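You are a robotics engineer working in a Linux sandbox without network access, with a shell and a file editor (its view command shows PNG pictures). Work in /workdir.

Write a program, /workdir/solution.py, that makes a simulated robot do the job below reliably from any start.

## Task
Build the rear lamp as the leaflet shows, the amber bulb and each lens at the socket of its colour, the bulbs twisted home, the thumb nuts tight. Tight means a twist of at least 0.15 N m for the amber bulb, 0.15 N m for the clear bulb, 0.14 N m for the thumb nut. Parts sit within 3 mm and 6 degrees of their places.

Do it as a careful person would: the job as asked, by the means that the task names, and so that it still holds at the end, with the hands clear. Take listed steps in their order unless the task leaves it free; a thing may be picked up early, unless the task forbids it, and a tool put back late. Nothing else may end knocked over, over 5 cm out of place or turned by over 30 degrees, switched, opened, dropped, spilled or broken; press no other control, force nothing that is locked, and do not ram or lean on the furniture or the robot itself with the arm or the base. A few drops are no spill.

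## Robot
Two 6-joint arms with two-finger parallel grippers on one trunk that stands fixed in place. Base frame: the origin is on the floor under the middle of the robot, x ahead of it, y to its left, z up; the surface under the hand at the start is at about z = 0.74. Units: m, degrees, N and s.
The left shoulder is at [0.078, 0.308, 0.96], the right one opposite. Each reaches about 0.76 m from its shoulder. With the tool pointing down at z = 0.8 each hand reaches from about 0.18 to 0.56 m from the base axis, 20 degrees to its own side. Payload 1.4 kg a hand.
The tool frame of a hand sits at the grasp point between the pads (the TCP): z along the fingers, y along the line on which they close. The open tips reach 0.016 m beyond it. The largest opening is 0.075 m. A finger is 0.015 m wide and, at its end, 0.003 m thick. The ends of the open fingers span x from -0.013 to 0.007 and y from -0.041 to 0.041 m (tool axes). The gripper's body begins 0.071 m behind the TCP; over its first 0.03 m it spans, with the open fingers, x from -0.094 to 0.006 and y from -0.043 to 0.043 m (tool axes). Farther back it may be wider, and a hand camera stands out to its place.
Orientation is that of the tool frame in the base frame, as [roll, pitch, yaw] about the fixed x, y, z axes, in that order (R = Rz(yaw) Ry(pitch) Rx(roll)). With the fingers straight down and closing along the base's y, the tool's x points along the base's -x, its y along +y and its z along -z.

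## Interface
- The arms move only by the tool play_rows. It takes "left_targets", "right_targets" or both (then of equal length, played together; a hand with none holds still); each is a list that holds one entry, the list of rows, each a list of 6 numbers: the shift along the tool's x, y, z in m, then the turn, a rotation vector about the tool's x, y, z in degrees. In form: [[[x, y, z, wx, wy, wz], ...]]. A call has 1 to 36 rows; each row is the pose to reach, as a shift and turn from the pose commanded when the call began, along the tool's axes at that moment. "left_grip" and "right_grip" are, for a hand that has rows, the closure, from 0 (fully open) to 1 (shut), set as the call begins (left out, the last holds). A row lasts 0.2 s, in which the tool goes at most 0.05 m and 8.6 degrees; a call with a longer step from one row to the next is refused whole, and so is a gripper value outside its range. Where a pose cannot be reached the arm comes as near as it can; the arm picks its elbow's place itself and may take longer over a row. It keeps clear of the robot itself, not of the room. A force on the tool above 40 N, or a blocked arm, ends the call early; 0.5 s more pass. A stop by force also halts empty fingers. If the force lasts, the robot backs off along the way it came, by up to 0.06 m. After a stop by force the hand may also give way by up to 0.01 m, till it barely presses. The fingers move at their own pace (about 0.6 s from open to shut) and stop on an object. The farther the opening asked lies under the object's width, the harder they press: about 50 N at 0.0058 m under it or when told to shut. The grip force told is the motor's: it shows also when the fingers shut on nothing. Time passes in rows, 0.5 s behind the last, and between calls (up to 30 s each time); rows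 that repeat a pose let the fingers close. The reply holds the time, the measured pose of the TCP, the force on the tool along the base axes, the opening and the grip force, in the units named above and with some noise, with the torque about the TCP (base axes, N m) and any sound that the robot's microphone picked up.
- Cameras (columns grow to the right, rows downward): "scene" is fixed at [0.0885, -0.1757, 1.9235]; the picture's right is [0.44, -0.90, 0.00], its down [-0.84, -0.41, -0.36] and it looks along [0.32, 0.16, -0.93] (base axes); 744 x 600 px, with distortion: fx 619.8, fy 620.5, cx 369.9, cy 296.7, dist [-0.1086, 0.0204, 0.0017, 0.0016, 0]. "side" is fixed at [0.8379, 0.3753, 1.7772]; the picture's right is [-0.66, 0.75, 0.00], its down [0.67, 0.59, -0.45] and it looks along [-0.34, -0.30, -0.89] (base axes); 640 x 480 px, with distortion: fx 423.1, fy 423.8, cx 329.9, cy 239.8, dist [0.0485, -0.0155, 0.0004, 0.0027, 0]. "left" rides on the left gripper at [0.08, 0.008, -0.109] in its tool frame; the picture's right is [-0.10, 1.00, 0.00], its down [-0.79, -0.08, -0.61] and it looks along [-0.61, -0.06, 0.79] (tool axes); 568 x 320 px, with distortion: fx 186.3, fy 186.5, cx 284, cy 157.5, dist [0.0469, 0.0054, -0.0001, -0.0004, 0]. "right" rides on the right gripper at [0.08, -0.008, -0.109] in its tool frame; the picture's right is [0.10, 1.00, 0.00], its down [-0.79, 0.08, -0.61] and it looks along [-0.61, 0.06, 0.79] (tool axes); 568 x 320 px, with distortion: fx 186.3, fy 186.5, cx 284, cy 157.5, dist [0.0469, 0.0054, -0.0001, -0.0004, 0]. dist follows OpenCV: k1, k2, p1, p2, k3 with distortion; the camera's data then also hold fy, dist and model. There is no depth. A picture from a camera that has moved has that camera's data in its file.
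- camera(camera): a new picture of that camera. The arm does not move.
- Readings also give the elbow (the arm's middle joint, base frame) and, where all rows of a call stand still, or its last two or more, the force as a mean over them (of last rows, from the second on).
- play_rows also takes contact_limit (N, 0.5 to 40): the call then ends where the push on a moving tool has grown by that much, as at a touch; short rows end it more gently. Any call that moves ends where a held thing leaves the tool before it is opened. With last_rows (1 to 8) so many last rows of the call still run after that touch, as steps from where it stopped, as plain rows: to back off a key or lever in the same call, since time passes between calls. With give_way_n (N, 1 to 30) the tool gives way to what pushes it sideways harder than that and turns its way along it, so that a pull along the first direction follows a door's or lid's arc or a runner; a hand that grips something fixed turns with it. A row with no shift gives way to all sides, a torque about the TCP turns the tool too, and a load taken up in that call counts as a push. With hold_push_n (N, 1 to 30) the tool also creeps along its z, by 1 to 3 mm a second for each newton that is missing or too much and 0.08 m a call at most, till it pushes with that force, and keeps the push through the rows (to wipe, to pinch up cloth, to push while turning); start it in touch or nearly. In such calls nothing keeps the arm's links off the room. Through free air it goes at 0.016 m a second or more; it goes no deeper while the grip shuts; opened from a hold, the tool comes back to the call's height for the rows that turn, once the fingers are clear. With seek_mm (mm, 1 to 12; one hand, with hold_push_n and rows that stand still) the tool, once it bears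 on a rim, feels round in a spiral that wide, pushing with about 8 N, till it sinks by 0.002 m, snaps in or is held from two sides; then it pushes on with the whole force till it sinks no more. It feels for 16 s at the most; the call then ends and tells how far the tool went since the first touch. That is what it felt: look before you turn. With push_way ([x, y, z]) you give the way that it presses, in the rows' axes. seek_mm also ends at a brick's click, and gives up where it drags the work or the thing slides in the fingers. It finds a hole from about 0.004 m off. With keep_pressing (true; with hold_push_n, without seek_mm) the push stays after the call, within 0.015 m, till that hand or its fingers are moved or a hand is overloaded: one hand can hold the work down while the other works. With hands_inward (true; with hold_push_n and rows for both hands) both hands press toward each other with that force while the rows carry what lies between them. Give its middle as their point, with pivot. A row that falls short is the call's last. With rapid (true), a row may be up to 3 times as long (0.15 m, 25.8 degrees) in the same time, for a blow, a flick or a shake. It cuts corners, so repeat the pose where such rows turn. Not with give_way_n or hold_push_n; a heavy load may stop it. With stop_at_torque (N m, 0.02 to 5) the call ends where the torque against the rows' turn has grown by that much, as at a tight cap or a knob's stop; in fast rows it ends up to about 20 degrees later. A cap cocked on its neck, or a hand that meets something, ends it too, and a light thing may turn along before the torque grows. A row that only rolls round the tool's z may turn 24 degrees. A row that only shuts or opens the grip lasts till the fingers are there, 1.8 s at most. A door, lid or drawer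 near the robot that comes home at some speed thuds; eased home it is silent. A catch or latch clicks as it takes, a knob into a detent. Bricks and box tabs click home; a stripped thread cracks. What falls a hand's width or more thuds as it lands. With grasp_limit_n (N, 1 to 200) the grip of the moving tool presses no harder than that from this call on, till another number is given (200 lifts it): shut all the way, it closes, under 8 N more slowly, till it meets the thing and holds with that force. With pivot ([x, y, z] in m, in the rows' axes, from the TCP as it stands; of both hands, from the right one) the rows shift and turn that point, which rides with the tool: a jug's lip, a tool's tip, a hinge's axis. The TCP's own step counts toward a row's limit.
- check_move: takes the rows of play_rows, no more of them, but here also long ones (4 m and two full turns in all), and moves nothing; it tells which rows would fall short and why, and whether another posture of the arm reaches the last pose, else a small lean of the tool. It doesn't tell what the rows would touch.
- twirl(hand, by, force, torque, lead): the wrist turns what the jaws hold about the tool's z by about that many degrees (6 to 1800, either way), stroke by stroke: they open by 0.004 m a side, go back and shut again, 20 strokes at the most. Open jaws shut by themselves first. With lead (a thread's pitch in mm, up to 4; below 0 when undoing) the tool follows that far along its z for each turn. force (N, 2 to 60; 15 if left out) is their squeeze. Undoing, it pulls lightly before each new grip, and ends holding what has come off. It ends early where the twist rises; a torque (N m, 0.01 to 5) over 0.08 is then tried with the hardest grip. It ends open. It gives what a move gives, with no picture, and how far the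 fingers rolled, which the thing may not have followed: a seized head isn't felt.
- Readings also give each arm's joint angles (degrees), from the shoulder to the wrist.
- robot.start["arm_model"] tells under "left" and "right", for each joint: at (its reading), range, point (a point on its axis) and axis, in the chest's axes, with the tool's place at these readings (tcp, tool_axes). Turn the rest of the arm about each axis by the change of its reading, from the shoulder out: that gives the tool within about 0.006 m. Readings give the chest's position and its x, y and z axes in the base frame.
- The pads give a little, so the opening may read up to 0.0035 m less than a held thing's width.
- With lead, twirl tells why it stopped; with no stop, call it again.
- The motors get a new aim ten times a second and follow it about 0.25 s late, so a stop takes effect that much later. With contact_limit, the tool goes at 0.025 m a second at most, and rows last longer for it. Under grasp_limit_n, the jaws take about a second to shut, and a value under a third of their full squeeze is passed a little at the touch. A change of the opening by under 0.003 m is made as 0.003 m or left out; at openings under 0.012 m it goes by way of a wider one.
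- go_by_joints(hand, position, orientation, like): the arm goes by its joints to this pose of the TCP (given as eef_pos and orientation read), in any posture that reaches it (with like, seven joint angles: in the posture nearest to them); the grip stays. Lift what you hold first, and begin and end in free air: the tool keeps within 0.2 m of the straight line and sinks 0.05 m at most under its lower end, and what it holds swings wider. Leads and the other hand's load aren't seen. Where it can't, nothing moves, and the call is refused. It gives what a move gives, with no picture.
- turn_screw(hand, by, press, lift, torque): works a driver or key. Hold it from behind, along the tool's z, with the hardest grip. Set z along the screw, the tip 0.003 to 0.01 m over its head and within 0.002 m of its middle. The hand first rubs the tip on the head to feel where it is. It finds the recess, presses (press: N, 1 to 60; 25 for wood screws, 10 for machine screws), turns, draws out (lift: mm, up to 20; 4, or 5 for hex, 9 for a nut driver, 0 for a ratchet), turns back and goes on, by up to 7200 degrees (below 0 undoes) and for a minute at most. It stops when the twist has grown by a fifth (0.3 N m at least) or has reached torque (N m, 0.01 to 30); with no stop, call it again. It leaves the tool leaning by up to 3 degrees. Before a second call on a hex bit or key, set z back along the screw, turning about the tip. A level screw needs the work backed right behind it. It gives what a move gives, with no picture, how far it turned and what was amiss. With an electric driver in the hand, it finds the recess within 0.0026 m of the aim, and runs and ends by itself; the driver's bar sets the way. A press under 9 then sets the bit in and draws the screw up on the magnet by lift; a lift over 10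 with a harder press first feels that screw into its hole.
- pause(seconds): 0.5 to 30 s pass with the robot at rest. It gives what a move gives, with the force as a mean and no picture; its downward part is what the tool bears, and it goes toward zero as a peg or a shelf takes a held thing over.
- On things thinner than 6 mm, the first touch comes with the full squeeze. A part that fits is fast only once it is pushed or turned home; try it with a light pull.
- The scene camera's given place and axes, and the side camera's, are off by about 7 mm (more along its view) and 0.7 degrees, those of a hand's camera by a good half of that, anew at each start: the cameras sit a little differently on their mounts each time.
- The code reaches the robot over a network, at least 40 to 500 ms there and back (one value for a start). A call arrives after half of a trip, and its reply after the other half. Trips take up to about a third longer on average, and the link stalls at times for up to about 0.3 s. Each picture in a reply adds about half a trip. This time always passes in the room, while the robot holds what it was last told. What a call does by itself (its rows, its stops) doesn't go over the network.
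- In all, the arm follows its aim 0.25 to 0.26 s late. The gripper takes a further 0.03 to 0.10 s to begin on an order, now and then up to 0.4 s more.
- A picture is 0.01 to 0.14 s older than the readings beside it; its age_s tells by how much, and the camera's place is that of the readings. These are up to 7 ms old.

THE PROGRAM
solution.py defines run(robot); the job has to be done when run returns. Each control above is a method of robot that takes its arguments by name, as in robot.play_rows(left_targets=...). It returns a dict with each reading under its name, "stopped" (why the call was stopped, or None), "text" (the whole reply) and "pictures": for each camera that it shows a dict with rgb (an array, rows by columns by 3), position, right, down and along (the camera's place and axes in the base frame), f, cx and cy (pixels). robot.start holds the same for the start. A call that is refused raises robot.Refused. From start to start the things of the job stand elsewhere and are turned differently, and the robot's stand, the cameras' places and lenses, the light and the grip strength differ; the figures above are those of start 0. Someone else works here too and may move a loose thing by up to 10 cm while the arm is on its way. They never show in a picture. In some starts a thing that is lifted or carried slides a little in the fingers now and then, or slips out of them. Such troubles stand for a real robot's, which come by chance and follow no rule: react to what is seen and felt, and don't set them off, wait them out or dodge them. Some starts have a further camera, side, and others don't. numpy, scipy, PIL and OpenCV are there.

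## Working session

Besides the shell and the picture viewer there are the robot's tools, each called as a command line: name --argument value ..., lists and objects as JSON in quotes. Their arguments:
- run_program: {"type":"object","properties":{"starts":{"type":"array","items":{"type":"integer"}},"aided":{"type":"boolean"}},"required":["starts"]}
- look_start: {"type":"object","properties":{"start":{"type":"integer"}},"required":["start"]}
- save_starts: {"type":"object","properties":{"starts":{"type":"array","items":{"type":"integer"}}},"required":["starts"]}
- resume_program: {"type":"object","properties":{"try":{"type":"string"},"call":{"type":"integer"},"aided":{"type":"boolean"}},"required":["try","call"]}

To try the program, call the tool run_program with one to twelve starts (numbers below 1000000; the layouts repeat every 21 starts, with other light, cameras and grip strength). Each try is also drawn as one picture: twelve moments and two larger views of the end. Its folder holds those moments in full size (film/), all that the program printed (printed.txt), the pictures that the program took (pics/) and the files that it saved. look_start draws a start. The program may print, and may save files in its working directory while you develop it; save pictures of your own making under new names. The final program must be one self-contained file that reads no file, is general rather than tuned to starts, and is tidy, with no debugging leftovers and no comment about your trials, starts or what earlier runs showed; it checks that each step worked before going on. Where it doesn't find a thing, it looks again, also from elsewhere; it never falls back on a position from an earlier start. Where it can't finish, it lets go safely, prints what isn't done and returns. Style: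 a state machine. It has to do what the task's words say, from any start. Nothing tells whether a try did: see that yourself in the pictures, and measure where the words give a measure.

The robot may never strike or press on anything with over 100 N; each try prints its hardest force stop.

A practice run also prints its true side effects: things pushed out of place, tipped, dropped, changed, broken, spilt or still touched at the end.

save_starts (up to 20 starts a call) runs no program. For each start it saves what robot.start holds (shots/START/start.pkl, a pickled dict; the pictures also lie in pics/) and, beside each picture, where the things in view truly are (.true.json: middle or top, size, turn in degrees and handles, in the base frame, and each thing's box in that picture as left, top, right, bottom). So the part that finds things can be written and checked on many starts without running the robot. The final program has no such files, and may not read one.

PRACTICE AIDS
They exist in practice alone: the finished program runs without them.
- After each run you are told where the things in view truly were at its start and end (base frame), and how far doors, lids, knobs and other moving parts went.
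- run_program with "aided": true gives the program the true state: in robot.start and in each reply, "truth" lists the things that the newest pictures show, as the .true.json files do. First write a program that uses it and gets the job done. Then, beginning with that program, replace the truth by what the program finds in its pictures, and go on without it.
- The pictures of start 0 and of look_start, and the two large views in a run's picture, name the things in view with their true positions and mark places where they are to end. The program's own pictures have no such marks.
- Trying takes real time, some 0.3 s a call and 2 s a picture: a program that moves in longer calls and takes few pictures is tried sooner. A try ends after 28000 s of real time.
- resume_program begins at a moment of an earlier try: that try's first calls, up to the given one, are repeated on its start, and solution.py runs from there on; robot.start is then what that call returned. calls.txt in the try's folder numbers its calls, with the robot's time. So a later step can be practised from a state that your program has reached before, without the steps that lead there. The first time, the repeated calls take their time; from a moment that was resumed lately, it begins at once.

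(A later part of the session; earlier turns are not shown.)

```bash
cd /workdir && ls && wc -l src/p*.py && awk 'length>120' src/p*.py | head; grep -n "def is_proven" -A32 src/p5a_parts.py | head -150
```

```text
__pycache__
a1.py
a2.py
b1.pkl
b1.py
b2.pkl
b2.py
b3.py
b4.py
b5.pkl
b5.py
b6.pkl
b6.py
b6v.py
b7.py
bias.py
build.py
ck
ckl.py
ctx.sh
d1.py
e1.pkl
e1.py
e2.py
e3.py
e4.py
e5.py
e6.py
e_1.py
e_2.py
ed.py
ed1.py
exp
f1.py
fw.py
geo.py
k0.py
kin.py
last.sh
lg.py
lib.py
looks.py
mc.py
ml.py
ml2.py
mont.py
mp.py
o1.txt
o2.txt
off.py
pics
pr.py
pr2.py
probe2.pkl
q1.py
q2.py
q3.py
q4.py
r1.py
r2.py
r3.py
r4.py
runs
s1.py
shots
snaps.py
solution.py
solution_v10.py
spin.py
src
src_v1
src_v10
src_v2
src_v3
src_v4
src_v5
src_v6
src_v7
src_v8
src_v9
start0
t1.py
t10.py
t11.py
t12.py
t13.py
t14.py
t15.py
t16.py
t17.py
t18.pkl
t18.py
t19.py
t2.pkl
t2.py
t20.py
t21.py
t22.py
t23.py
t24.py
t25.py
t26.py
t27.py
t28.py
t29.py
t3.pkl
t3.py
t30.py
t31.py
t32.py
t33.py
t34.py
t35.py
t36.py
t37.py
t38.py
t39.py
t4.pkl
t4.py
t40.py
t41.py
t42.py
t43.py
t44.py
t45.py
t5.py
t6.py
t7.py
t8.py
t9.py
tab.py
tidy.py
tr.sh
v
vis.py
woodset.py
   170 src/p1_geom.py
   214 src/p2_shapes.py
   334 src/p3_vision.py
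   277 src/p4_arm.py
    72 src/p4b_survey.py
   406 src/p5a_parts.py
   259 src/p5b_world.py
   231 src/p6a_plan.py
   101 src/p6b_drag.py
   439 src/p7_hands.py
   275 src/p8_job.py
  2778 total
70:    def is_proven(self, view, sighting):
71-        return True
72-
73-    def read(self, view):
74-        """Takes from a picture, to which its outline was fitted, what the outline does not tell."""
75-
76-
77-class Leaflet(Item):
78-    """A sheet that leans back from its foot."""
79-    SLOPE = pose(rot_y(rad(-59)))
80-
81-    def __init__(self, belief):
82-        super().__init__(belief, "leaflet", LEAFLET_FOOT, [(LEAFLET_SHEET, self.SLOPE @ shift(LEAFLET_SHEET.half[0]))])
83-
84-    def spot(self, overview, world):
85-        across, up = np.linspace(-0.2, 0.2, 9), (0.008, 0.04, 0.1, 0.17, 0.25)
86-        sheet = apply(self.SLOPE, [(s, y, 0) for s in up for y in across])
87-        beside = apply(self.SLOPE, [(s, y, 0) for s in up[:4] for y in (-0.225, 0.225)])
88-        before = np.array([(-0.01, y, 0) for y in across])
89-        front, right, left = world.edges
90-        best, reach = np.array([front + 0.45, (right + left) / 2, 0]), np.array([0.25, 0.45, rad(24)])
91-        for counts in ((37, 61, 13), (11, 11, 9)):
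92-            places = best + reach * np.stack(np.meshgrid(*[np.linspace(-1, 1, n) for n in counts]), -1).reshape(-1, 3)
93-            inside, *outside = (overview.mean(self.stuff, P, places) for P in (sheet, beside, before))
94-            scores = inside - np.mean(outside, 0)
95-            best, reach = places[scores.argmax()], reach * 3 / counts
96-        return scores.max(), on_bench(*best)
97-
98-
99-class Block(Item):
100-    stuff, section = "wood", 6 * MM
101-
102-
--
251:    def is_proven(self, view, sighting):
252-        """On its side, with its mouth hidden, other things can pass for it; then it has to be seen from two places."""
253-        eye = view.T[:3, 3]
254-        self.glimpses += ((eye, self.T),)
255-        return (not self.is_toppled() or sighting.length > 110
256-                or any(norm(eye - place) > 0.03 and self.distance_to(T) < 0.012 for place, T in self.glimpses))
257-
258-    def spot(self, overview, world):
259-        """Upright it shows as a ring, and on its side as a blot."""
260-        score, T = overview.find("metal", Lathe([(20, 0), (20, 32)]), [self.upright(0, 0)], 20 * MM)
261-        return max(super().spot(overview, world), (0.7 * score, T), key=lambda option: option[0])
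262-
263-
264-class Bulb(Part):
265-    side_tilt, steady_tilt, size_doubt = 82, 90, 0.05
266-    usual_grips = [Grip(pinch((0, 0, GLOBE), p, 6 * MM), (p / 50) ** 2) for p in range(-130, 131, 5)]
267-    widths, opening, release, force = (20 * MM, 28 * MM), 40 * MM, 36 * MM, 30
268-    seat, hover, mouth, aim = 13 * MM, 36 * MM, 26.5 * MM, 10 * MM
269-    in_hand, probes = spread(1.2, 0.8, 1.2, 4), (19.5 * MM, 14.5 * MM)
270-    easy_turn, most_turn, turn_opening, bearing = 40, 260, 38 * MM, 6 * MM
271-
272-    def __init__(self, belief, colour):
273-        super().__init__(belief, f"{colour} bulb", BULB[colour])
274-        self.colour, self.details = colour, BULB_CAP[colour]
275-        self.stuff = "amber" if colour == "amber" else "grey"
276-
277-    def spot(self, overview, world):
278-        found = [overview.find(self.stuff, self.shape, self.on_side(0, 0, 24), 11 * MM)]
279-        holes = world.bulb_holes()
280-        if len(holes):
281-            found.append(overview.find(self.stuff, self.shape, [self.upright(0, 0, 4 * MM)], 4 * MM + GLOBE,
282-                                       lambda P: norm(P[..., None, :2] - holes, axis=-1).min(-1) < 7 * MM))
283-        return max(found, key=lambda option: option[0])
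```

```bash
cd /workdir && cat woodset.py; cat ctx.sh; cat tr.sh
```

```text
from ckl import *
tiles=[]; rows=[]
for d in 'runs/074_start57 runs/077_start32 runs/077_start37 runs/079_start50 runs/079_start78 runs/084_start53 runs/084_start68 runs/084_start99 runs/087_start120 runs/087_start141 runs/092_start236 runs/092_start245 runs/092_start246'.split():
    L=open(d+'/log.txt').read().split('\n')
    for i,l in enumerate(L):
        m=re.match(r'  L(\d+) .*refl (?:[0-9.]+[>~])?([0-9.]+)/(\d+)e\[(-?\d+),(-?\d+),(-?\d+)\]t(\d+)/([4-9]\d)',l)
        if not m or not re.match(r'[A-Z]+ .*@',L[i+1]): continue
        n=int(m.group(1)); k=int(re.search(r'@(\d+)',L[i+1]).group(1))
        try: J,w,arm,view=replay(d,n,k,0.075)
        except Exception as e: print(d,n,repr(e)[:60]); continue
        ov=Overview(view)
        for r in w.reflectors:
            if r.status==Status.KNOWN and r.is_toppled() and r.parent is None and view.shows(r.cloud()).mean()>.6 and norm(r.middle()-view.T[:3,3])<.25:
                P=r.middle()+0.8*(r.cloud()-r.middle()); P=P[view.shows(P)]; u=view.project(P)
                f=[sample(ov.stuffs[s],u).mean() for s in('wood','bench','metal')]
                bad=np.hypot(int(m.group(4)),int(m.group(5)))>25
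                print(d[5:],n,'PHANTOM' if bad else 'true   ',m.group(2),m.group(3),' '.join('%.2f'%x for x in f))
# ctx.sh RUN pattern before after [nth]
f=runs/$1/log.txt; n=$(grep -n "$2" $f | sed -n "${5:-1}p" | cut -d: -f1); sed -n "$((n>$3?n-$3:1)),$((n+$4))p" $f | cut -c1-190
for d in runs/$1_*; do echo $d; grep -E "^  \*\*|^END|!!|Traceback" $d/log.txt | cut -c1-150 | awk '{k=$0; gsub(/[0-9]+/,"",k); if(k==p){n++} else {if(n)print "     x"n+1; n=0; print}; p=k} END{if(n)print "    x"n+1}'; done
```

```bash
cd /workdir && cat src/p5a_parts.py
```

```text
# ---------------------------------------------------------------- the things of the job

class Status(enum.IntEnum):
    LOST = 0        # its place is unknown
    SPOTTED = 1     # found by its colour and plan
    KNOWN = 2       # its outline was fitted in a picture from nearby
    SEATED = 3      # in the lamp
    DONE = 4        # in the lamp, and checked or turned home


def turns(count, span=2 * np.pi):
    return [rot_z(a) for a in np.arange(count) * span / count]


ALL_ROUND = np.array([pose(R) for R in turns(36)])
END_FOR_END = np.array([pose(R) for R in turns(2)])
SEAT_TOLERANCE = 3.5 * MM

# A way to hold a part: the tool's pose in the part's frame. A grip by a thin wall only serves to move it nearer.
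Grip = collections.namedtuple("Grip", "tool cost by_wall", defaults=[False])
WALL_OPENING, WALL_WIDTHS = 42 * MM, (0.15 * MM, 12 * MM)
# A way in which a part may lie, with its covariance; the unusual ones must fit better by their handicap.
Stance = collections.namedtuple("Stance", "T cov handicap")


def pinch(point, pitch, depth, yaw=0.0):
    """The tool, leant by pitch degrees, with a point between its pads and depth short of their tips."""
    return pose(pointing_down(yaw, rad(pitch), yaw), point) @ shift(z=depth - FINGER[0, 0])


def pinch_above(point, pitch, yaw=0.0):
    """As pinch, with the lowest corner of the tips at the height of the point."""
    G = pinch(point, pitch, 4 * MM, yaw)
    return shift(z=point[2] - apply(G, TIP)[:, 2].min()) @ G


def grips_over(height, pitches, cost):
    return [Grip(pinch_above((0, 0, height), pitch), cost(pitch)) for pitch in pitches]


def capsized_grips(shape, height):
    """Grips on a part that lies upside down, with the tips at a height over what it lies on."""
    flip = pose(rot_y(np.pi), UP * shape.z[-1])
    grips = grips_over(height, range(-55, 56, 5), lambda p: 1 + (p / 40) ** 2)
    return [Grip(flip @ grip.tool, grip.cost) for grip in grips]


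class Item(Thing):
    """A thing that is looked for on the bench, by its stuff and by its section at a height."""
    stuff, section, raised, least_fit, size_doubt, fallen = "other", 0.0, 0.0, 0.55, 1e-4, False
    headings = turns(45, np.pi)
    doubt = spread(5, 0.3, 0.1, 2)

    def __init__(self, belief, name, shape, extras=()):
        super().__init__(belief, name, shape, extras)
        self.status = Status.LOST

    def resting(self, R, x, y, floor=0.0):
        """Its pose with the axes R, its middle over x, y and its lowest point at the height floor."""
        p = (x, y, 0) - R @ self.shape.centre
        return pose(R, (p[0], p[1], BENCH + floor - (self.shape.cloud @ R[2]).min()))

    def spot(self, overview, world):
        poses = [self.resting(R, 0, 0, self.raised) for R in self.headings]
        return overview.find(self.stuff, self.shape, poses, self.raised + self.section)

    def stances(self, world):
        return [Stance(self.T, spread(30, 0.1, 0.1, 8), 0.15)]

    def is_proven(self, view, sighting):
        return True

    def read(self, view):
        """Takes from a picture, to which its outline was fitted, what the outline does not tell."""


class Leaflet(Item):
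    """A sheet that leans back from its foot."""
    SLOPE = pose(rot_y(rad(-59)))

    def __init__(self, belief):
        super().__init__(belief, "leaflet", LEAFLET_FOOT, [(LEAFLET_SHEET, self.SLOPE @ shift(LEAFLET_SHEET.half[0]))])

    def spot(self, overview, world):
        across, up = np.linspace(-0.2, 0.2, 9), (0.008, 0.04, 0.1, 0.17, 0.25)
        sheet = apply(self.SLOPE, [(s, y, 0) for s in up for y in across])
        beside = apply(self.SLOPE, [(s, y, 0) for s in up[:4] for y in (-0.225, 0.225)])
        before = np.array([(-0.01, y, 0) for y in across])
        front, right, left = world.edges
        best, reach = np.array([front + 0.45, (right + left) / 2, 0]), np.array([0.25, 0.45, rad(24)])
        for counts in ((37, 61, 13), (11, 11, 9)):
            places = best + reach * np.stack(np.meshgrid(*[np.linspace(-1, 1, n) for n in counts]), -1).reshape(-1, 3)
            inside, *outside = (overview.mean(self.stuff, P, places) for P in (sheet, beside, before))
            scores = inside - np.mean(outside, 0)
            best, reach = places[scores.argmax()], reach * 3 / counts
        return scores.max(), on_bench(*best)


class Block(Item):
    stuff, section = "wood", 6 * MM


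class Rest(Item):
    """The rack that a plate lies on at the start."""

    def __init__(self, belief, plate):
        super().__init__(belief, f"rest of the {plate.name}", REST_SPINE,
                         [(REST_BAR, shift(x)) for x in (-0.115, -0.037, 0.037, 0.115)])
        self.status = Status.KNOWN
        self.lay_under(plate)

    def lay_under(self, plate):
        self.put(shift(z=-plate.raised) @ plate.T, spread(0.1, 0.1, 0.01, 0.01))


class Housing(Item):
    stuff, section = "black", 20 * MM

    def __init__(self, belief):
        glands = [(GLAND, spin @ shift(0.108, 0.047, 0.004)) for spin in END_FOR_END]
        super().__init__(belief, "housing", HOUSING,
                         glands + [(SOCKET, shift(x)) for x in SOCKETS] + [(STUD, shift(x)) for x in STUDS])
        self.sockets, self.fitted = {}, []

    @property
    def least_fit(self):
        """Plates and lenses have play in their seats, so the outline of the whole fits less well."""
        return 0.45 if any(isinstance(part, Plate) for part in self.fitted) else 0.55

    def features(self):
        plates = [part for part in self.fitted if isinstance(part, Plate)]
        fitted = [(part.shape, part.local) for part in self.fitted if part not in plates[:-1]]
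        if plates:
            return [(SEALED.get(shape, shape), offset) for shape, offset in self.pieces()[:1] + fitted]
        return self.pieces() + [(FITTED.get(shape, shape), offset) for shape, offset in fitted]

    def spot(self, overview, world):
        top = next((plate for plate in (world.bezel, world.seal) if plate.parent is self), None)
        if top is None:
            score, T = super().spot(overview, world)
        else:
            poses = [on_bench(0, 0, heading(R[:, 0]), top.seat) for R in self.headings]
            score, T = overview.find(top.stuff, top.shape, poses, top.seat + top.section)
            T = shift(z=-top.seat) @ T
        return score, T @ END_FOR_END[int(T[:3, 0] @ self.T[:3, 0] < 0)]

    def is_under(self, part):
        return (np.abs(apply(inv(self.T), part.middle())[:2]) < self.shape.half).all()

    def read(self, view):
        """Tells the colour of each socket, if the picture shows all three."""
        rings = [apply(self.T, circle(9.3 * MM, 26.5 * MM, 0, x)[:, :3]) for x in SOCKETS]
        if not self.sockets and all(view.shows(ring).mean() > 0.7 for ring in rings):
            pixels = [np.round(view.project(ring[view.shows(ring)])).astype(int) for ring in rings]
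            r, g, b = np.log([view.rgb[u[:, 1], u[:, 0]].mean(0) + 4 for u in pixels]).T
            clear = np.argmin(r - b)
            red, amber = sorted({0, 1, 2} - {clear}, key=lambda i: g[i] - b[i])
            self.sockets = {"amber": SOCKETS[amber], "red": SOCKETS[red], "clear": SOCKETS[clear]}


class Part(Item):
    """A loose part of the lamp. Heights are those of its foot over the bench, when it is over its seat: it hovers
    for a last look, is caught at the mouth if it is off, which is felt for at the probes, and is aimed down to aim.
    presses are points to rub it in by. One that is tippy or may have fallen can lie in more ways."""
    headings, spins = turns(1), ALL_ROUND
    tippy, side_tilt, steady_tilt = False, 90, 20
    rescue_grips, swivel, details = [], 2, []
    presses, rub, most_nudges, catch = (), 0.0, 0, 2.5 * MM
    in_hand, in_seat = spread(1.2, 0.8, 1.5, 1.5), spread(0.8, 0.6, 1, 0.1)
    seat_x, most_turn, turned, pressed = 0.0, 0, 0.0, False
    nudges, fumbles, moves, missed_at = 0, 0, 0, ()

    @property
    def grips(self):
        return self.usual_grips + (self.rescue_grips if self.fallen or self.is_toppled() else [])

    def features(self):
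        return self.pieces() + [(shape, np.eye(4)) for shape in self.details]

    def may_be_rubbed(self):
        return self.nudges < self.most_nudges

    def over_seat(self, housing, height, x=None):
        return housing.T @ shift(self.seat_x if x is None else x, 0, height)

    def at_release(self, housing, x=None):
        return self.over_seat(housing, max(self.seat, self.aim) + 3 * MM, x)

    def upright(self, x, y, floor=0.0):
        return self.resting(np.eye(3), x, y, floor)

    def on_side(self, x, y, count, floor=0.0, least_tilt=0):
        return [self.resting(R @ rot_y(rad(max(self.side_tilt, least_tilt))), x, y, floor) for R in turns(count)]

    def is_toppled(self):
        return tilt_of(self.T) > rad(45)

    def righted(self, T):
        """The nearest pose on the bench from which it can be let go into its usual stance."""
        back = rot(unit(np.cross(T[:3, 2], UP)) * max(tilt_of(T) - rad(self.steady_tilt), 0))
        return self.resting(back @ T[:3, :3], *apply(T, self.shape.centre)[:2])

    def stance(self, T, cov, handicap):
        carry = lever(T[:3, 3] - apply(T, self.shape.centre))
        return Stance(T, carry @ cov @ carry.T, handicap)

    def stances(self, world):
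        x, y, _ = self.middle()
        floors = world.floors(self)
        found = [self.stance(self.upright(x, y, floor), spread(7, 0.3, 0.2, 0.1), 0.03) for floor in floors]
        if world.may_lean(self):
            found.append(self.stance(self.upright(x, y, floors[-1]), spread(7, 5, 9, 0.1), 0.1))
        for floor in floors if self.fallen or self.tippy else ():
            found += [self.stance(T, spread(7, 1, 3, 12), 0.05) for T in self.on_side(x, y, 12, floor)]
            found.append(self.stance(self.resting(rot_y(np.pi), x, y, floor), spread(7, 0.3, 0.2, 0.1), 0.05))
        return found

    def stances_at_seats(self, world):
        """In each seat nearby, and caught on its way in."""
        found = []
        for x in world.seats(self):
            seat = self.over_seat(world.housing, self.seat, x)
            if norm(seat[:2, 3] - self.middle()[:2]) < 0.04:
                lean = min(15, deg(8 * MM / self.shape.radius))
                found += [Stance(seat, self.in_seat, 0.0),
                          self.stance(shift(z=0.01) @ seat, spread(4, 7, lean, 1), 0.1)]
        return found

    def set_downs(self, x, y):
        """Upright; a toppled part, which one grip may not turn so far, also atilt or on its side."""
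        sides = self.on_side(x, y, 8, least_tilt=90 * (tilt_of(self.T) > rad(135))) if self.is_toppled() else []
        return [self.upright(x, y)] + [self.righted(T) for T in sides] + sides


class Reflector(Part):
    stuff, section, details, least_fit = "chrome", 26 * MM, [REFLECTOR_WALL], 0.48
    tippy, side_tilt, steady_tilt = True, 62.5, 12
    # Flat grips reach past its middle, lest it squirt away. At the end of an arm's reach it is taken by its wall.
    usual_grips = [Grip(pinch_above((5 * MM * ramp(p, 38, 60), 0, 21.5 * MM), p), (p / 30) ** 2)
                   for p in range(-45, 61, 5)]
    usual_grips += [Grip(pinch_above(np.array([-short, side, 25]) * MM, p), 4 + short / 4, True)
                    for p, short in ((54, 3), (57, 5), (60, 7), (61.5, 9), (63, 11)) for side in (22, -22)]
    rescue_grips = capsized_grips(REFLECTOR, 2 * MM)
    widths, opening, release, force = (46 * MM, 57 * MM), 68 * MM, 63 * MM, 50
    seat, hover, mouth, aim = 8 * MM, 40 * MM, 26.5 * MM, 7 * MM
    glimpses = ()

    def __init__(self, belief):
        super().__init__(belief, "reflector", REFLECTOR)

    def is_proven(self, view, sighting):
        """On its side, with its mouth hidden, other things can pass for it; then it has to be seen from two places."""
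        eye = view.T[:3, 3]
        self.glimpses += ((eye, self.T),)
        return (not self.is_toppled() or sighting.length > 110
                or any(norm(eye - place) > 0.03 and self.distance_to(T) < 0.012 for place, T in self.glimpses))

    def spot(self, overview, world):
        """Upright it shows as a ring, and on its side as a blot."""
        score, T = overview.find("metal", Lathe([(20, 0), (20, 32)]), [self.upright(0, 0)], 20 * MM)
        return max(super().spot(overview, world), (0.7 * score, T), key=lambda option: option[0])


class Bulb(Part):
    side_tilt, steady_tilt, size_doubt = 82, 90, 0.05
    usual_grips = [Grip(pinch((0, 0, GLOBE), p, 6 * MM), (p / 50) ** 2) for p in range(-130, 131, 5)]
    widths, opening, release, force = (20 * MM, 28 * MM), 40 * MM, 36 * MM, 30
    seat, hover, mouth, aim = 13 * MM, 36 * MM, 26.5 * MM, 10 * MM
    in_hand, probes = spread(1.2, 0.8, 1.2, 4), (19.5 * MM, 14.5 * MM)
    easy_turn, most_turn, turn_opening, bearing = 40, 260, 38 * MM, 6 * MM

    def __init__(self, belief, colour):
        super().__init__(belief, f"{colour} bulb", BULB[colour])
        self.colour, self.details = colour, BULB_CAP[colour]
        self.stuff = "amber" if colour == "amber" else "grey"

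    def spot(self, overview, world):
        found = [overview.find(self.stuff, self.shape, self.on_side(0, 0, 24), 11 * MM)]
        holes = world.bulb_holes()
        if len(holes):
            found.append(overview.find(self.stuff, self.shape, [self.upright(0, 0, 4 * MM)], 4 * MM + GLOBE,
                                       lambda P: norm(P[..., None, :2] - holes, axis=-1).min(-1) < 7 * MM))
        return max(found, key=lambda option: option[0])

    def stances(self, world):
        x, y, _ = self.middle()
        found = [self.stance(T, spread(6, 0.4, 0.7, 12), 0.03)
                 for floor in world.floors(self) for T in self.on_side(x, y, 12, floor)]
        return found + [self.stance(self.upright(*hole, 4 * MM), spread(2.5, 1, 2, 0.1), 0.0)
                        for hole in world.bulb_holes() if norm(hole - (x, y)) < 0.035]

    def stances_at_seats(self, world):
        """Also fallen over in a reflector."""
        fallen = pose(rot_y(rad(44)), (12 * MM, 0, 43 * MM)) @ pose(p=-self.shape.centre)
        sockets = [world.housing.T @ shift(x) for x in SOCKETS]
        return super().stances_at_seats(world) + [
            self.stance(T @ pose(R) @ fallen, spread(2, 1.5, 4, 12), 0.0)
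            for T in sockets if norm(T[:2, 3] - self.middle()[:2]) < 0.04 for R in turns(12)]

    def set_downs(self, x, y):
        return self.on_side(x, y, 8)

    def turn_grip(self, pitch, yaw):
        return pinch((0, 0, self.seat + GLOBE), pitch, 6.5 * MM, yaw)


class Lens(Part):
    section, side_tilt, steady_tilt = 18 * MM, 104, 75
    usual_grips = grips_over(11 * MM, range(-20, 56, 5), lambda p: (p / 30) ** 2)
    rescue_grips = capsized_grips(LENS["red"], 29 * MM)
    widths, opening, release, force = (50 * MM, 68 * MM), 73 * MM, 67 * MM, 25
    seat, hover, mouth, aim = 32 * MM, 52 * MM, 40 * MM, 30 * MM
    presses, rub, most_nudges, probes = [(0, 0, 38 * MM)], 6 * MM, 3, (33 * MM,)

    def __init__(self, belief, colour):
        super().__init__(belief, f"{colour} lens", LENS[colour])
        self.colour = self.stuff = colour

    def set_downs(self, x, y):
        """It does not stay on its side, so a toppled one is set on edge, to be folded down towards x, y."""
        if not self.is_toppled():
            return [self.upright(x, y)]
        on_edge = [shift(*T[:2, 2] * 0.025) @ self.righted(T) for T in self.on_side(x, y, 12)]
        return on_edge + self.on_side(x, y, 4, least_tilt=179)


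class Nut(Part):
    stuff, section, size_doubt, swivel = "black", 9 * MM, 0.03, 0.5
    usual_grips = grips_over(4 * MM, range(-10, 56, 5), lambda p: min((p / 18) ** 2, 8))
    rescue_grips = grips_over(4 * MM, range(60, 91, 5), lambda p: 8) + capsized_grips(NUT, 3 * MM)
    widths, opening, release, force = (15 * MM, 22 * MM), 36 * MM, 30 * MM, 30
    seat, hover, mouth, aim = 48 * MM, 58 * MM, 49 * MM, 44 * MM
    in_hand = spread(1.5, 0.4, 0.7, 0.7)
    easy_turn, most_turn, turn_opening, bearing = 1800, 3400, 32 * MM, 2 * MM

    def __init__(self, belief):
        super().__init__(belief, "thumb nut", NUT)

    def read(self, view):
        """Upside down it has much the same outline, but shows its thread, dark or as shiny brass."""
        rings = [self.middle() + circle(r * MM, 7 * MM, 0)[:, :3] for r in (1.2, 5.6)]
        if self.fallen and abs(self.T[2, 2]) > 0.9 and view.shows(rings[1]).all():
            hole, face = (np.median([sample(c, view.project(ring)) for c in cv2.split(view.lab)], 1) for ring in rings)
            if norm(face - hole) < 1.5 if self.is_toppled() else norm(face - hole) > 2.8:
                self.put(self.T @ pose(rot_y(np.pi), 2 * self.shape.centre), spread(1, 0.3, 0.2, 0.1))

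    def turn_grip(self, pitch, yaw):
        return pinch_above((0, 0, self.seat + (3 - min(self.turned / 360, 4.5)) * MM), pitch, yaw)


class Plate(Part):
    """Is held by the web between two holes, and drops the last of its way, as the fingers cannot follow."""
    headings, spins, raised = Item.headings, END_FOR_END, 17 * MM
    in_hand, in_seat = spread(1.5, 1, 1.5, 1.5), spread(0.8, 0.4, 0.08, 0.3)
    rub, most_nudges = 10 * MM, 16

    @staticmethod
    def web_grips(thickness, under, cost=0):
        """The tips reach so far under the plate, and the fingers cross it midway on the web."""
        grips, depth = [], under + thickness / 2
        edges = np.vstack([np.linspace(TIP[0], TIP[1], 40), np.linspace(TIP[0], (FINGER_FRONT, 0, -0.01), 40),
                           np.linspace(TIP[1], (FINGER[3, 1], 0, FINGER[3, 0]), 40)])
        for pitch, yaw in itertools.product(range(-30, 61, 3), (np.pi / 2, -np.pi / 2)):
            G = pinch_above((PITCH / 2 * MM, 0, -under), pitch, yaw)
            P = apply(G, edges)
            across = P[np.abs(P[:, 2] - P[:, 2].min() - depth) < 0.5 * MM, 1]
            grips.append(Grip(shift(y=-(across.min() + across.max()) / 2) @ G, cost + (pitch / 30) ** 2))
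        return grips

    def stances(self, world):
        x, y, _ = self.middle()
        R = rot_z(heading(self.T[:3, 0]))
        level, leaning = [self.resting(R, x, y, self.raised)], [self.T]
        if self.fallen:
            level.append(self.resting(R, x, y))
            leaning += [self.resting(R @ rot((rad(roll), 0, 0)), x, y, floor)
                        for roll, floor in ((0, 0.008), (0, 0.04), (-25, 0), (25, 0))]
        return ([Stance(T, spread(25, 0.3, 0.2, 8), 0.1) for T in level]
                + [Stance(T, spread(15, 10, 5, 8), 0.15) for T in leaning])

    def set_downs(self, x, y):
        return []


class Seal(Plate):
    stuff, section = "blue", 1 * MM
    usual_grips, rescue_grips = Plate.web_grips(SEAL.height, 6 * MM), Plate.web_grips(SEAL.height, -0.8 * MM, 2)
    widths, opening, release, force = (14 * MM, 29 * MM), 36 * MM, 27 * MM, 25
    seat, hover, mouth, aim = 30 * MM, 66 * MM, 49 * MM, 47 * MM
    presses, probes = [(x * MM, 0, SEAL.height) for x in (-PITCH / 2, PITCH / 2)], (47 * MM,)

    def __init__(self, belief):
        super().__init__(belief, "seal", SEAL)


class Bezel(Plate):
    stuff, section = "grey", 4 * MM
    usual_grips, rescue_grips = Plate.web_grips(BEZEL.height, 6 * MM), Plate.web_grips(BEZEL.height, -0.8 * MM, 2)
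    widths, opening, release, force = (10 * MM, 25 * MM), 30 * MM, 20 * MM, 40
    seat, hover, mouth, aim = 36 * MM, 80 * MM, 70 * MM, 65 * MM
    presses, probes = [(x * MM, 0, BEZEL.height) for x in (-118, 118)], (65 * MM,)

    def __init__(self, belief):
        super().__init__(belief, "bezel", BEZEL)
```

```bash
cd /workdir && cat src/p5b_world.py src/p4b_survey.py
```

```text
# ---------------------------------------------------------------- the world as known

class World:
    """Both arms, the cameras and all things, kept up to date by pictures."""

    def __init__(self, robot):
        self.belief = belief = Belief()
        self.arms = [Arm(robot, hand, belief) for hand in HANDS]
        self.cameras = [FixedCamera(robot, name, belief)
                        for name in ("scene", "side") if name in robot.start["pictures"]]
        self.housing, self.seal, self.bezel = Housing(belief), Seal(belief), Bezel(belief)
        self.leaflet = Leaflet(belief)
        self.blocks = [Block(belief, "reflector block", REFLECTOR_BLOCK, [(PEG, shift(x)) for x in (-0.08, 0, 0.08)]),
                       Block(belief, "bulb block", BULB_BLOCK)]
        self.lenses = [Lens(belief, colour) for colour in ("red", "amber", "clear")]
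        self.reflectors = [Reflector(belief) for _ in SOCKETS]
        self.nuts = [Nut(belief) for _ in STUDS]
        self.bulbs = [Bulb(belief, colour) for colour in ("amber", "clear", "clear")]
        self.small_parts = self.lenses + self.reflectors + self.nuts + self.bulbs
        self.items = [self.leaflet, self.housing, self.seal, self.bezel] + self.blocks + self.small_parts
        self.rests, self.false_hits, self.mishaps, self.edges = {}, [], [], None

    def things(self, *ignore):
        """All things whose place is known, at least roughly."""
        return [t for t in self.items + list(self.rests.values()) if t.status > Status.LOST and t not in ignore]

    def seats(self, part):
        """The free places along the housing that a part may go to."""
        sockets = self.housing.sockets
        if not sockets:
            return []
        if isinstance(part, Plate):
            return [0.0]
        if isinstance(part, Lens) or isinstance(part, Bulb) and part.colour == "amber":
            return [sockets[part.colour]]
        places = {Nut: STUDS, Bulb: (sockets["red"], sockets["clear"])}.get(type(part), SOCKETS)
        taken = [t.seat_x for t in self.small_parts if type(t) is type(part) and t.status >= Status.SEATED]
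        return [x for x in places if x not in taken]

    def tick_off(self, part):
        part.status = Status.DONE
        if not part.most_turn:
            self.housing.fitted.append(part)

    @staticmethod
    def doubt(part, weight=1):
        """A part may not be in its seat after all, and has to be looked for. Doubts that weigh four are for good."""
        part.put(part.T, spread(5, 3, 3, 3))
        part.status = Status.LOST if isinstance(part, Plate) else Status.SPOTTED
        part.fallen, part.nudges = True, part.nudges + weight

    def dismiss(self, item):
        """A thing is not where it seemed to be. A small one is looked for elsewhere, and at times once more where
        it was first missed."""
        item.status, item.fumbles = Status.LOST, 0
        if item in self.small_parts:
            self.false_hits.append((item.name, item.cloud()))
            item.missed_at += (item.T,)
            if len(item.missed_at) % 4 == 0:
                item.put(item.missed_at[0], spread(8, 1, 1, 3))
                item.status = Status.SPOTTED

    def note_fall(self, part):
        """A dropped part may have knocked others on. It is lost, unless it is a small one over a broad thing."""
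        for other in self.small_parts:
            if other.status == Status.KNOWN and norm((other.middle() - part.middle())[:2]) < 0.1 + part.shape.radius:
                other.status = Status.SPOTTED
        floor = self.floors(part)[-1]
        part.put(part.resting(rot_z(heading(part.T[:3, 0])), *part.middle()[:2], floor), spread(8, 1, 1, 3))
        part.status, part.fallen = Status.SPOTTED if floor and part in self.small_parts else Status.LOST, True

    def notice_seated(self, part):
        """Takes a part as seated that is found in a free seat or near enough to be rubbed in, unless that failed."""
        near = 0.025 if part.may_be_rubbed() else 6 * MM if part.most_turn else SEAT_TOLERANCE
        for x in self.seats(part) if part.nudges < max(4, part.most_nudges) else ():
            seat = part.over_seat(self.housing, part.seat, x)
            d = gap(seat, part.T)
            if max(norm(d[:2]), d[2], tilt_of(part.T) * part.shape.radius) < near and d[2] > -8 * MM:
                part.put(seat, part.in_seat, self.housing)
                part.seat_x, part.status = x, Status.SEATED

    def bulb_holes(self):
        block = self.blocks[1]
        holes = apply(block.T, [(x, 0, 0) for x, _ in block.shape.holes])[:, :2]
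        return holes if block.status > Status.LOST else holes[:0]

    def floors(self, part):
        """The heights of the bench and of the broad things that a part may be lying on."""
        below = [t for t in self.things(part, self.leaflet) if isinstance(t.shape, Slab)
                 and (np.abs(apply(inv(t.T), part.middle())[:2]) < t.shape.half + 0.015).all()]
        return [0.0] + sorted(t.T[2, 3] + t.shape.height - BENCH for t in below)[-1:]

    def may_lean(self, part):
        """Whether a broad thing is near enough for the part to lean on it."""
        foot = (part.middle() * (1, 1, 0) + UP * (BENCH + 4 * MM))[None]
        return any(shape.distance(apply(inv(A), foot))[0] < part.shape.r.max() + 3 * MM
                   for t in self.things(part) if isinstance(t.shape, Slab) for shape, A in t.placed())

    # Finding things in the whole picture

    def survey(self, eye):
        """Looks for all lost things in one picture of a fixed camera or a hand."""
        view = self.picture(eye)
        overview = Overview(view)
        if eye is self.cameras[0]:
            self.edges = overview.bench_edges()
        front, right, left = self.edges
        P = np.mgrid[front + 3 * MM:Overview.FAR:80j, right + 6 * MM:left - 6 * MM:150j, BENCH:1].reshape(3, -1).T
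        overview.cover(P[view.shows(P, 1)], 0, inside=False)
        for P in [P for arm in self.arms if eye in self.cameras for P in arm.bulk()]:
            overview.cover(P)
        for thing in self.things(self.housing, self.seal, self.bezel):
            self.rule_out(overview, thing)
        overview.tops = overview.free
        for thing in self.things(*self.small_parts):
            self.rule_out(overview, thing)
        for second, item in itertools.product((False, True), self.items):
            if item.status == Status.LOST and item in self.small_parts:
                self.spot(eye, overview, item, 0.28 if second else 0.48, second and item.fallen and item in self.lenses)
            elif item.status == Status.LOST:
                self.spot(eye, overview, item, 0.3, item.fallen)

    def spot(self, eye, overview, item, least, on_top):
        """Takes the best place for a thing, if it scores enough; on_top, also on the housing and the plates."""
        free = overview.free
        overview.free = overview.tops if on_top else free
        for name, P in self.false_hits:
            if name == item.name:
                overview.cover(P)
        if item is self.blocks[1] and self.blocks[0].status > Status.LOST:
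            overview.cover(self.blocks[0].cloud())
        score, T = item.spot(overview, self)
        overview.free = free
        if score < least:
            return
        item.put(T, item.doubt + spread(60, 0, 0, 0))
        sight = unit(T[:3, 3] - overview.view.T[:3, 3])
        information = np.zeros((6, 6))
        information[:3, :3] = (np.eye(3) - np.outer(sight, sight)) / (3 * MM) ** 2
        self.take_in(eye, overview.view, item, Sighting(T, information))
        item.status = Status.SPOTTED
        self.rule_out(overview, item)

    def rule_out(self, overview, thing):
        """Keeps the search for other things off this one. Parts may lie on the wooden ones, so these stay open."""
        if not isinstance(thing, (Block, Rest)):
            P = thing.cloud()
            P = np.vstack([P, P * (1, 1, 0) + UP * BENCH]) if isinstance(thing.shape, Slab) else P
            overview.cover(P, 4 if isinstance(thing.shape, Slab) else 2)

    # Fitting outlines

    def picture(self, eye):
        """A picture in which the camera's own gripper is marked as blind."""
        view = eye.picture()
        if eye in self.arms:
            for sign in (1, -1):
                for near, far in itertools.pairwise(apply(eye.T, finger_corners(eye.width, sign))):
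                    view.blank(np.vstack([near, far]), 3)
            view.blank(apply(eye.T, box((-94, 7), (-50, 50), (-100, -70))), 5)
        return view

    def apparent(self, eye, thing):
        carry = lever(thing.T[:3, 3] - eye.camera(eye.errors)[:3, 3])
        return thing.blocks() + [(eye, -carry @ eye.jacobian(eye.camera))]

    def unsure_ways(self, part, other):
        """The level ways, as columns, in which a part's place by another thing is least and most sure."""
        carry = lever(part.T[:3, 3] - other.T[:3, 3])
        cov = self.belief.expected(part.blocks() + [(owner, -carry @ block) for owner, block in other.blocks()])
        ways = np.linalg.eigh(cov[:2, :2])[1][:, ::-1]
        return ways * np.sign(ways.sum(0))

    def sight(self, arm, view, thing, stance=None):
        """Fits a thing to the picture, where it is expected or in the given stance."""
        view.T = arm.camera(arm.errors)
        cov = self.belief.expected(self.apparent(arm, thing))
        own = self.housing.fitted if thing is self.housing else []
        others = [piece for t in self.things(thing, *own) for piece in t.placed()]
        T, cov = (thing.T, cov) if stance is None else (stance.T, cov + stance.cov)
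        return locate(view, thing.features(), T, cov, others, thing.size_doubt)

    def take_in(self, eye, view, thing, sighting):
        seen = inv(view.T) @ sighting.T
        self.belief.learn(self.apparent(eye, thing), lambda: gap(thing.T, eye.camera(eye.errors) @ seen),
                          sighting.information)

    def observe(self, arm, view, thing, stances=(), sure=0.8):
        """Takes in the stance that fits best, the expected one first. Gives its sighting, or None if none fits."""
        best, chosen = self.sight(arm, view, thing), None
        merit = best.evidence(thing.least_fit)
        if thing in self.small_parts and thing.status == Status.KNOWN and thing.parent is None:
            # It has most likely stayed where it was, and a flat view can hardly tell otherwise.
            flat = ramp(unit(thing.middle() - view.T[:3, 3])[2], -0.55, -0.3)
            merit = (1.25 + flat) * best.evidence(thing.least_fit - 0.1)
        if thing.status < Status.KNOWN and not (best.length > 18 and self.has_room(thing, best.T)):
            best, merit = Sighting(thing.T), 0
        for stance in () if best.good(sure) else stances:
            sighting = self.sight(arm, view, thing, stance)
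            evidence = sighting.evidence(thing.least_fit, stance.handicap)
            if evidence > max(merit, LEAST_EVIDENCE) and self.has_room(thing, sighting.T):
                best, chosen, merit = sighting, stance, evidence
        if merit <= 0:
            return None
        if chosen is not None:
            thing.put(chosen.T, chosen.cov + spread(3, 0, 0, 0), thing.parent)
        self.take_in(arm, view, thing, best)
        return best

    def has_room(self, thing, T):
        """Whether a small part could be at T without sticking in a block, or in a thing whose place is well known."""
        P = apply(T, thing.shape.cloud)
        solids = [(shape, A, 5.5 * MM if t in self.blocks else 4 * MM) for t in self.things(thing)
                  if t.status >= Status.KNOWN or t in self.blocks for shape, A in t.placed()]
        return thing not in self.small_parts or all(shape.distance(apply(inv(A), P)).min() > -depth
                                                    for shape, A, depth in solids)

    def landmarks(self, view):
        """The things that help to tell where the hand is, broad ones first."""
        return [t for t in [self.housing, self.bezel, self.seal] + self.lenses + self.reflectors + self.nuts
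                if t.status == Status.KNOWN and t.parent is None
                and norm(t.middle() - view.T[:3, 3]) < 0.28 + t.shape.radius and view.shows(t.cloud()).mean() > 0.35]

    def look(self, arm, *leave):
        """Takes a hand picture and learns from the landmarks in it, but for the given things."""
        view = self.picture(arm)
        for thing in self.landmarks(view):
            if thing not in leave:
                sighting = self.sight(arm, view, thing)
                if sighting.good(thing.least_fit + 0.15, 20):
                    self.take_in(arm, view, thing, sighting)
                elif thing in self.small_parts and sighting.length > 40 and sighting.fit < 0.1:
                    thing.status = Status.SPOTTED
        return view

    def identify(self, arm, view, item):
        """Finds out how a thing lies that is about where it is believed to be."""
        sure = 0.8 if item.status >= Status.KNOWN else 0.9
        stances = item.stances(self) + (item.stances_at_seats(self) if isinstance(item, Part) else [])
        sighting = self.observe(arm, view, item, stances, sure)
        if sighting is None or item.status < Status.KNOWN and not item.is_proven(view, sighting):
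            return False
        item.status, view.T = Status.KNOWN, arm.camera(arm.errors)
        item.read(view)
        if isinstance(item, Part):
            self.notice_seated(item)
        return True

    def learn_mount(self, arm):
        """Tells from the outline of the open fingers how the camera sits on the hand."""
        view = arm.picture()
        fingers = Thing(self.belief, "fingers", Fingers())
        fingers.put(arm.T, spread(0.2, 0.4, 0.1, 0.1), arm)
        sighting = locate(view, fingers.pieces(), fingers.T, self.belief.expected(self.apparent(arm, fingers)))
        if sighting.good(0.6, 60):
            self.take_in(arm, view, fingers, sighting)
        return sighting.good(0.6, 60)


# ---------------------------------------------------------------- finding things on the bench

class Overview:
    """Tells the stuffs in a picture by their colour against the bench, and finds things by their plan."""
    NEAR, REACHED, FAR, WIDE = 0.15, 0.83, 0.95, 0.8

    def __init__(self, view):
        self.view = view
        light, red, blue = view.against_bench
        grey = ramp(blue, 0.015, 0.05) * ramp(np.abs(red), 0.25, 0.12)
        self.stuffs = {
            "bench": ramp(np.abs(light), 0.35, 0.25) * ramp(np.hypot(red, blue), 0.08, 0.05),
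            "black": ramp(light, -0.4, -0.65) * grey,
            "blue": ramp(red, -0.3, -0.6) * ramp(blue, 0.25, 0.45),
            "grey": grey * ramp(light, -0.7, -0.45),
            "clear": grey * ramp(light, -0.3, -0.12),
            "wood": ramp(red, 0.08, 0.15) * ramp(red, 0.45, 0.35) * ramp(blue, -0.15, -0.25),
            "amber": ramp(red, 0.33, 0.42) * ramp(blue, -0.45, -0.65),
            "red": ramp(red, 0.5, 0.8) * ramp(blue, -0.6, -0.3),
            "chrome": np.maximum(ramp(light, -0.25, -0.45), grey * ramp(light, 0, -0.2))
                      * ramp(blue, -0.3, -0.15) * ramp(np.abs(red), 0.35, 0.2)}
        self.stuffs.update(other=1 - self.stuffs["bench"], metal=np.maximum(self.stuffs["chrome"], self.stuffs["grey"]))
        self.free = self.tops = 1 - view.blind

    def grid(self, step, height):
        x, y = np.meshgrid(np.arange(self.NEAR, self.FAR, step), np.arange(-self.WIDE, self.WIDE, step), indexing="ij")
        return np.dstack([x, y, np.full_like(x, BENCH + height)])

    def sample(self, stuff, P):
        u = self.view.project(P).astype(np.float32)
        return cv2.remap(self.stuffs[stuff] * self.free, u[..., 0], u[..., 1], cv2.INTER_LINEAR)

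    def mean(self, stuff, P, places):
        """The share of a stuff at the points P of a thing, for each of its places x, y, yaw."""
        u = self.view.project(at_places(P, places)).astype(np.float32)
        return cv2.remap(self.stuffs[stuff], u[..., 0], u[..., 1], cv2.INTER_LINEAR).mean(1)

    def bench_edges(self):
        """The x of the bench's front, and the y of its right and its left end."""
        P = self.grid(2 * MM, 0)
        xs, ys, bench = P[:, 0, 0], P[0, :, 1], self.sample("bench", P)
        front = xs[np.argmax(cv2.blur(bench[:, np.abs(ys) < 0.45], (1, 3)).mean(1) > 0.4)]
        inside = ys[bench[(xs > front) & (xs < front + 0.4)].mean(0) > 0.4]
        return front, inside[0], inside[-1]

    def cover(self, P, margin=1, inside=True):
        """Rules out the part of the picture that the points span, or all but that part."""
        hull = cv2.convexHull(np.round(self.view.project(P)).astype(np.int32))
        mask = cv2.polylines(cv2.fillConvexPoly(np.zeros_like(self.free), hull, 1), [hull], True, 1, 2 * margin + 1)
        self.free = self.free * (mask != inside)

    def find(self, stuff, shape, poses, height, allowed=None):
        """The best score for the section of a shape at a height, in one of the poses about the origin, and its pose."""
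        long = shape.radius > 0.08
        step = 4 * MM if long else 2 * MM
        P = self.grid(step, height)
        plan, n = self.sample(stuff, P), int((shape.radius + 0.02) / step)
        x, y = np.mgrid[-n:n + 1, -n:n + 1] * step
        barred = P[..., 0] > self.REACHED if allowed is None else ~allowed(P)
        found = []
        for T in poses:
            local = apply(inv(T), np.dstack([x, y, np.full_like(x, BENCH + height)]))
            d = shape.distance(local)
            within, around = d < -0.5 * MM, (d > 3 * MM) & (d < 10 * MM)
            ends = np.abs(local[..., 0]) > shape.half[0] - shape.corner / 2 if long else x > 0
            kernel = within / within.sum() - sum(side / side.sum() for side in (around & ends, around & ~ends)) / 2
            score = np.where(barred, -1, cv2.filter2D(plan, -1, kernel, borderType=cv2.BORDER_REPLICATE))
            i = np.unravel_index(score.argmax(), score.shape)
            found.append((score[i], shift(*P[i][:2]) @ T))
        return max(found, key=lambda option: option[0])
```

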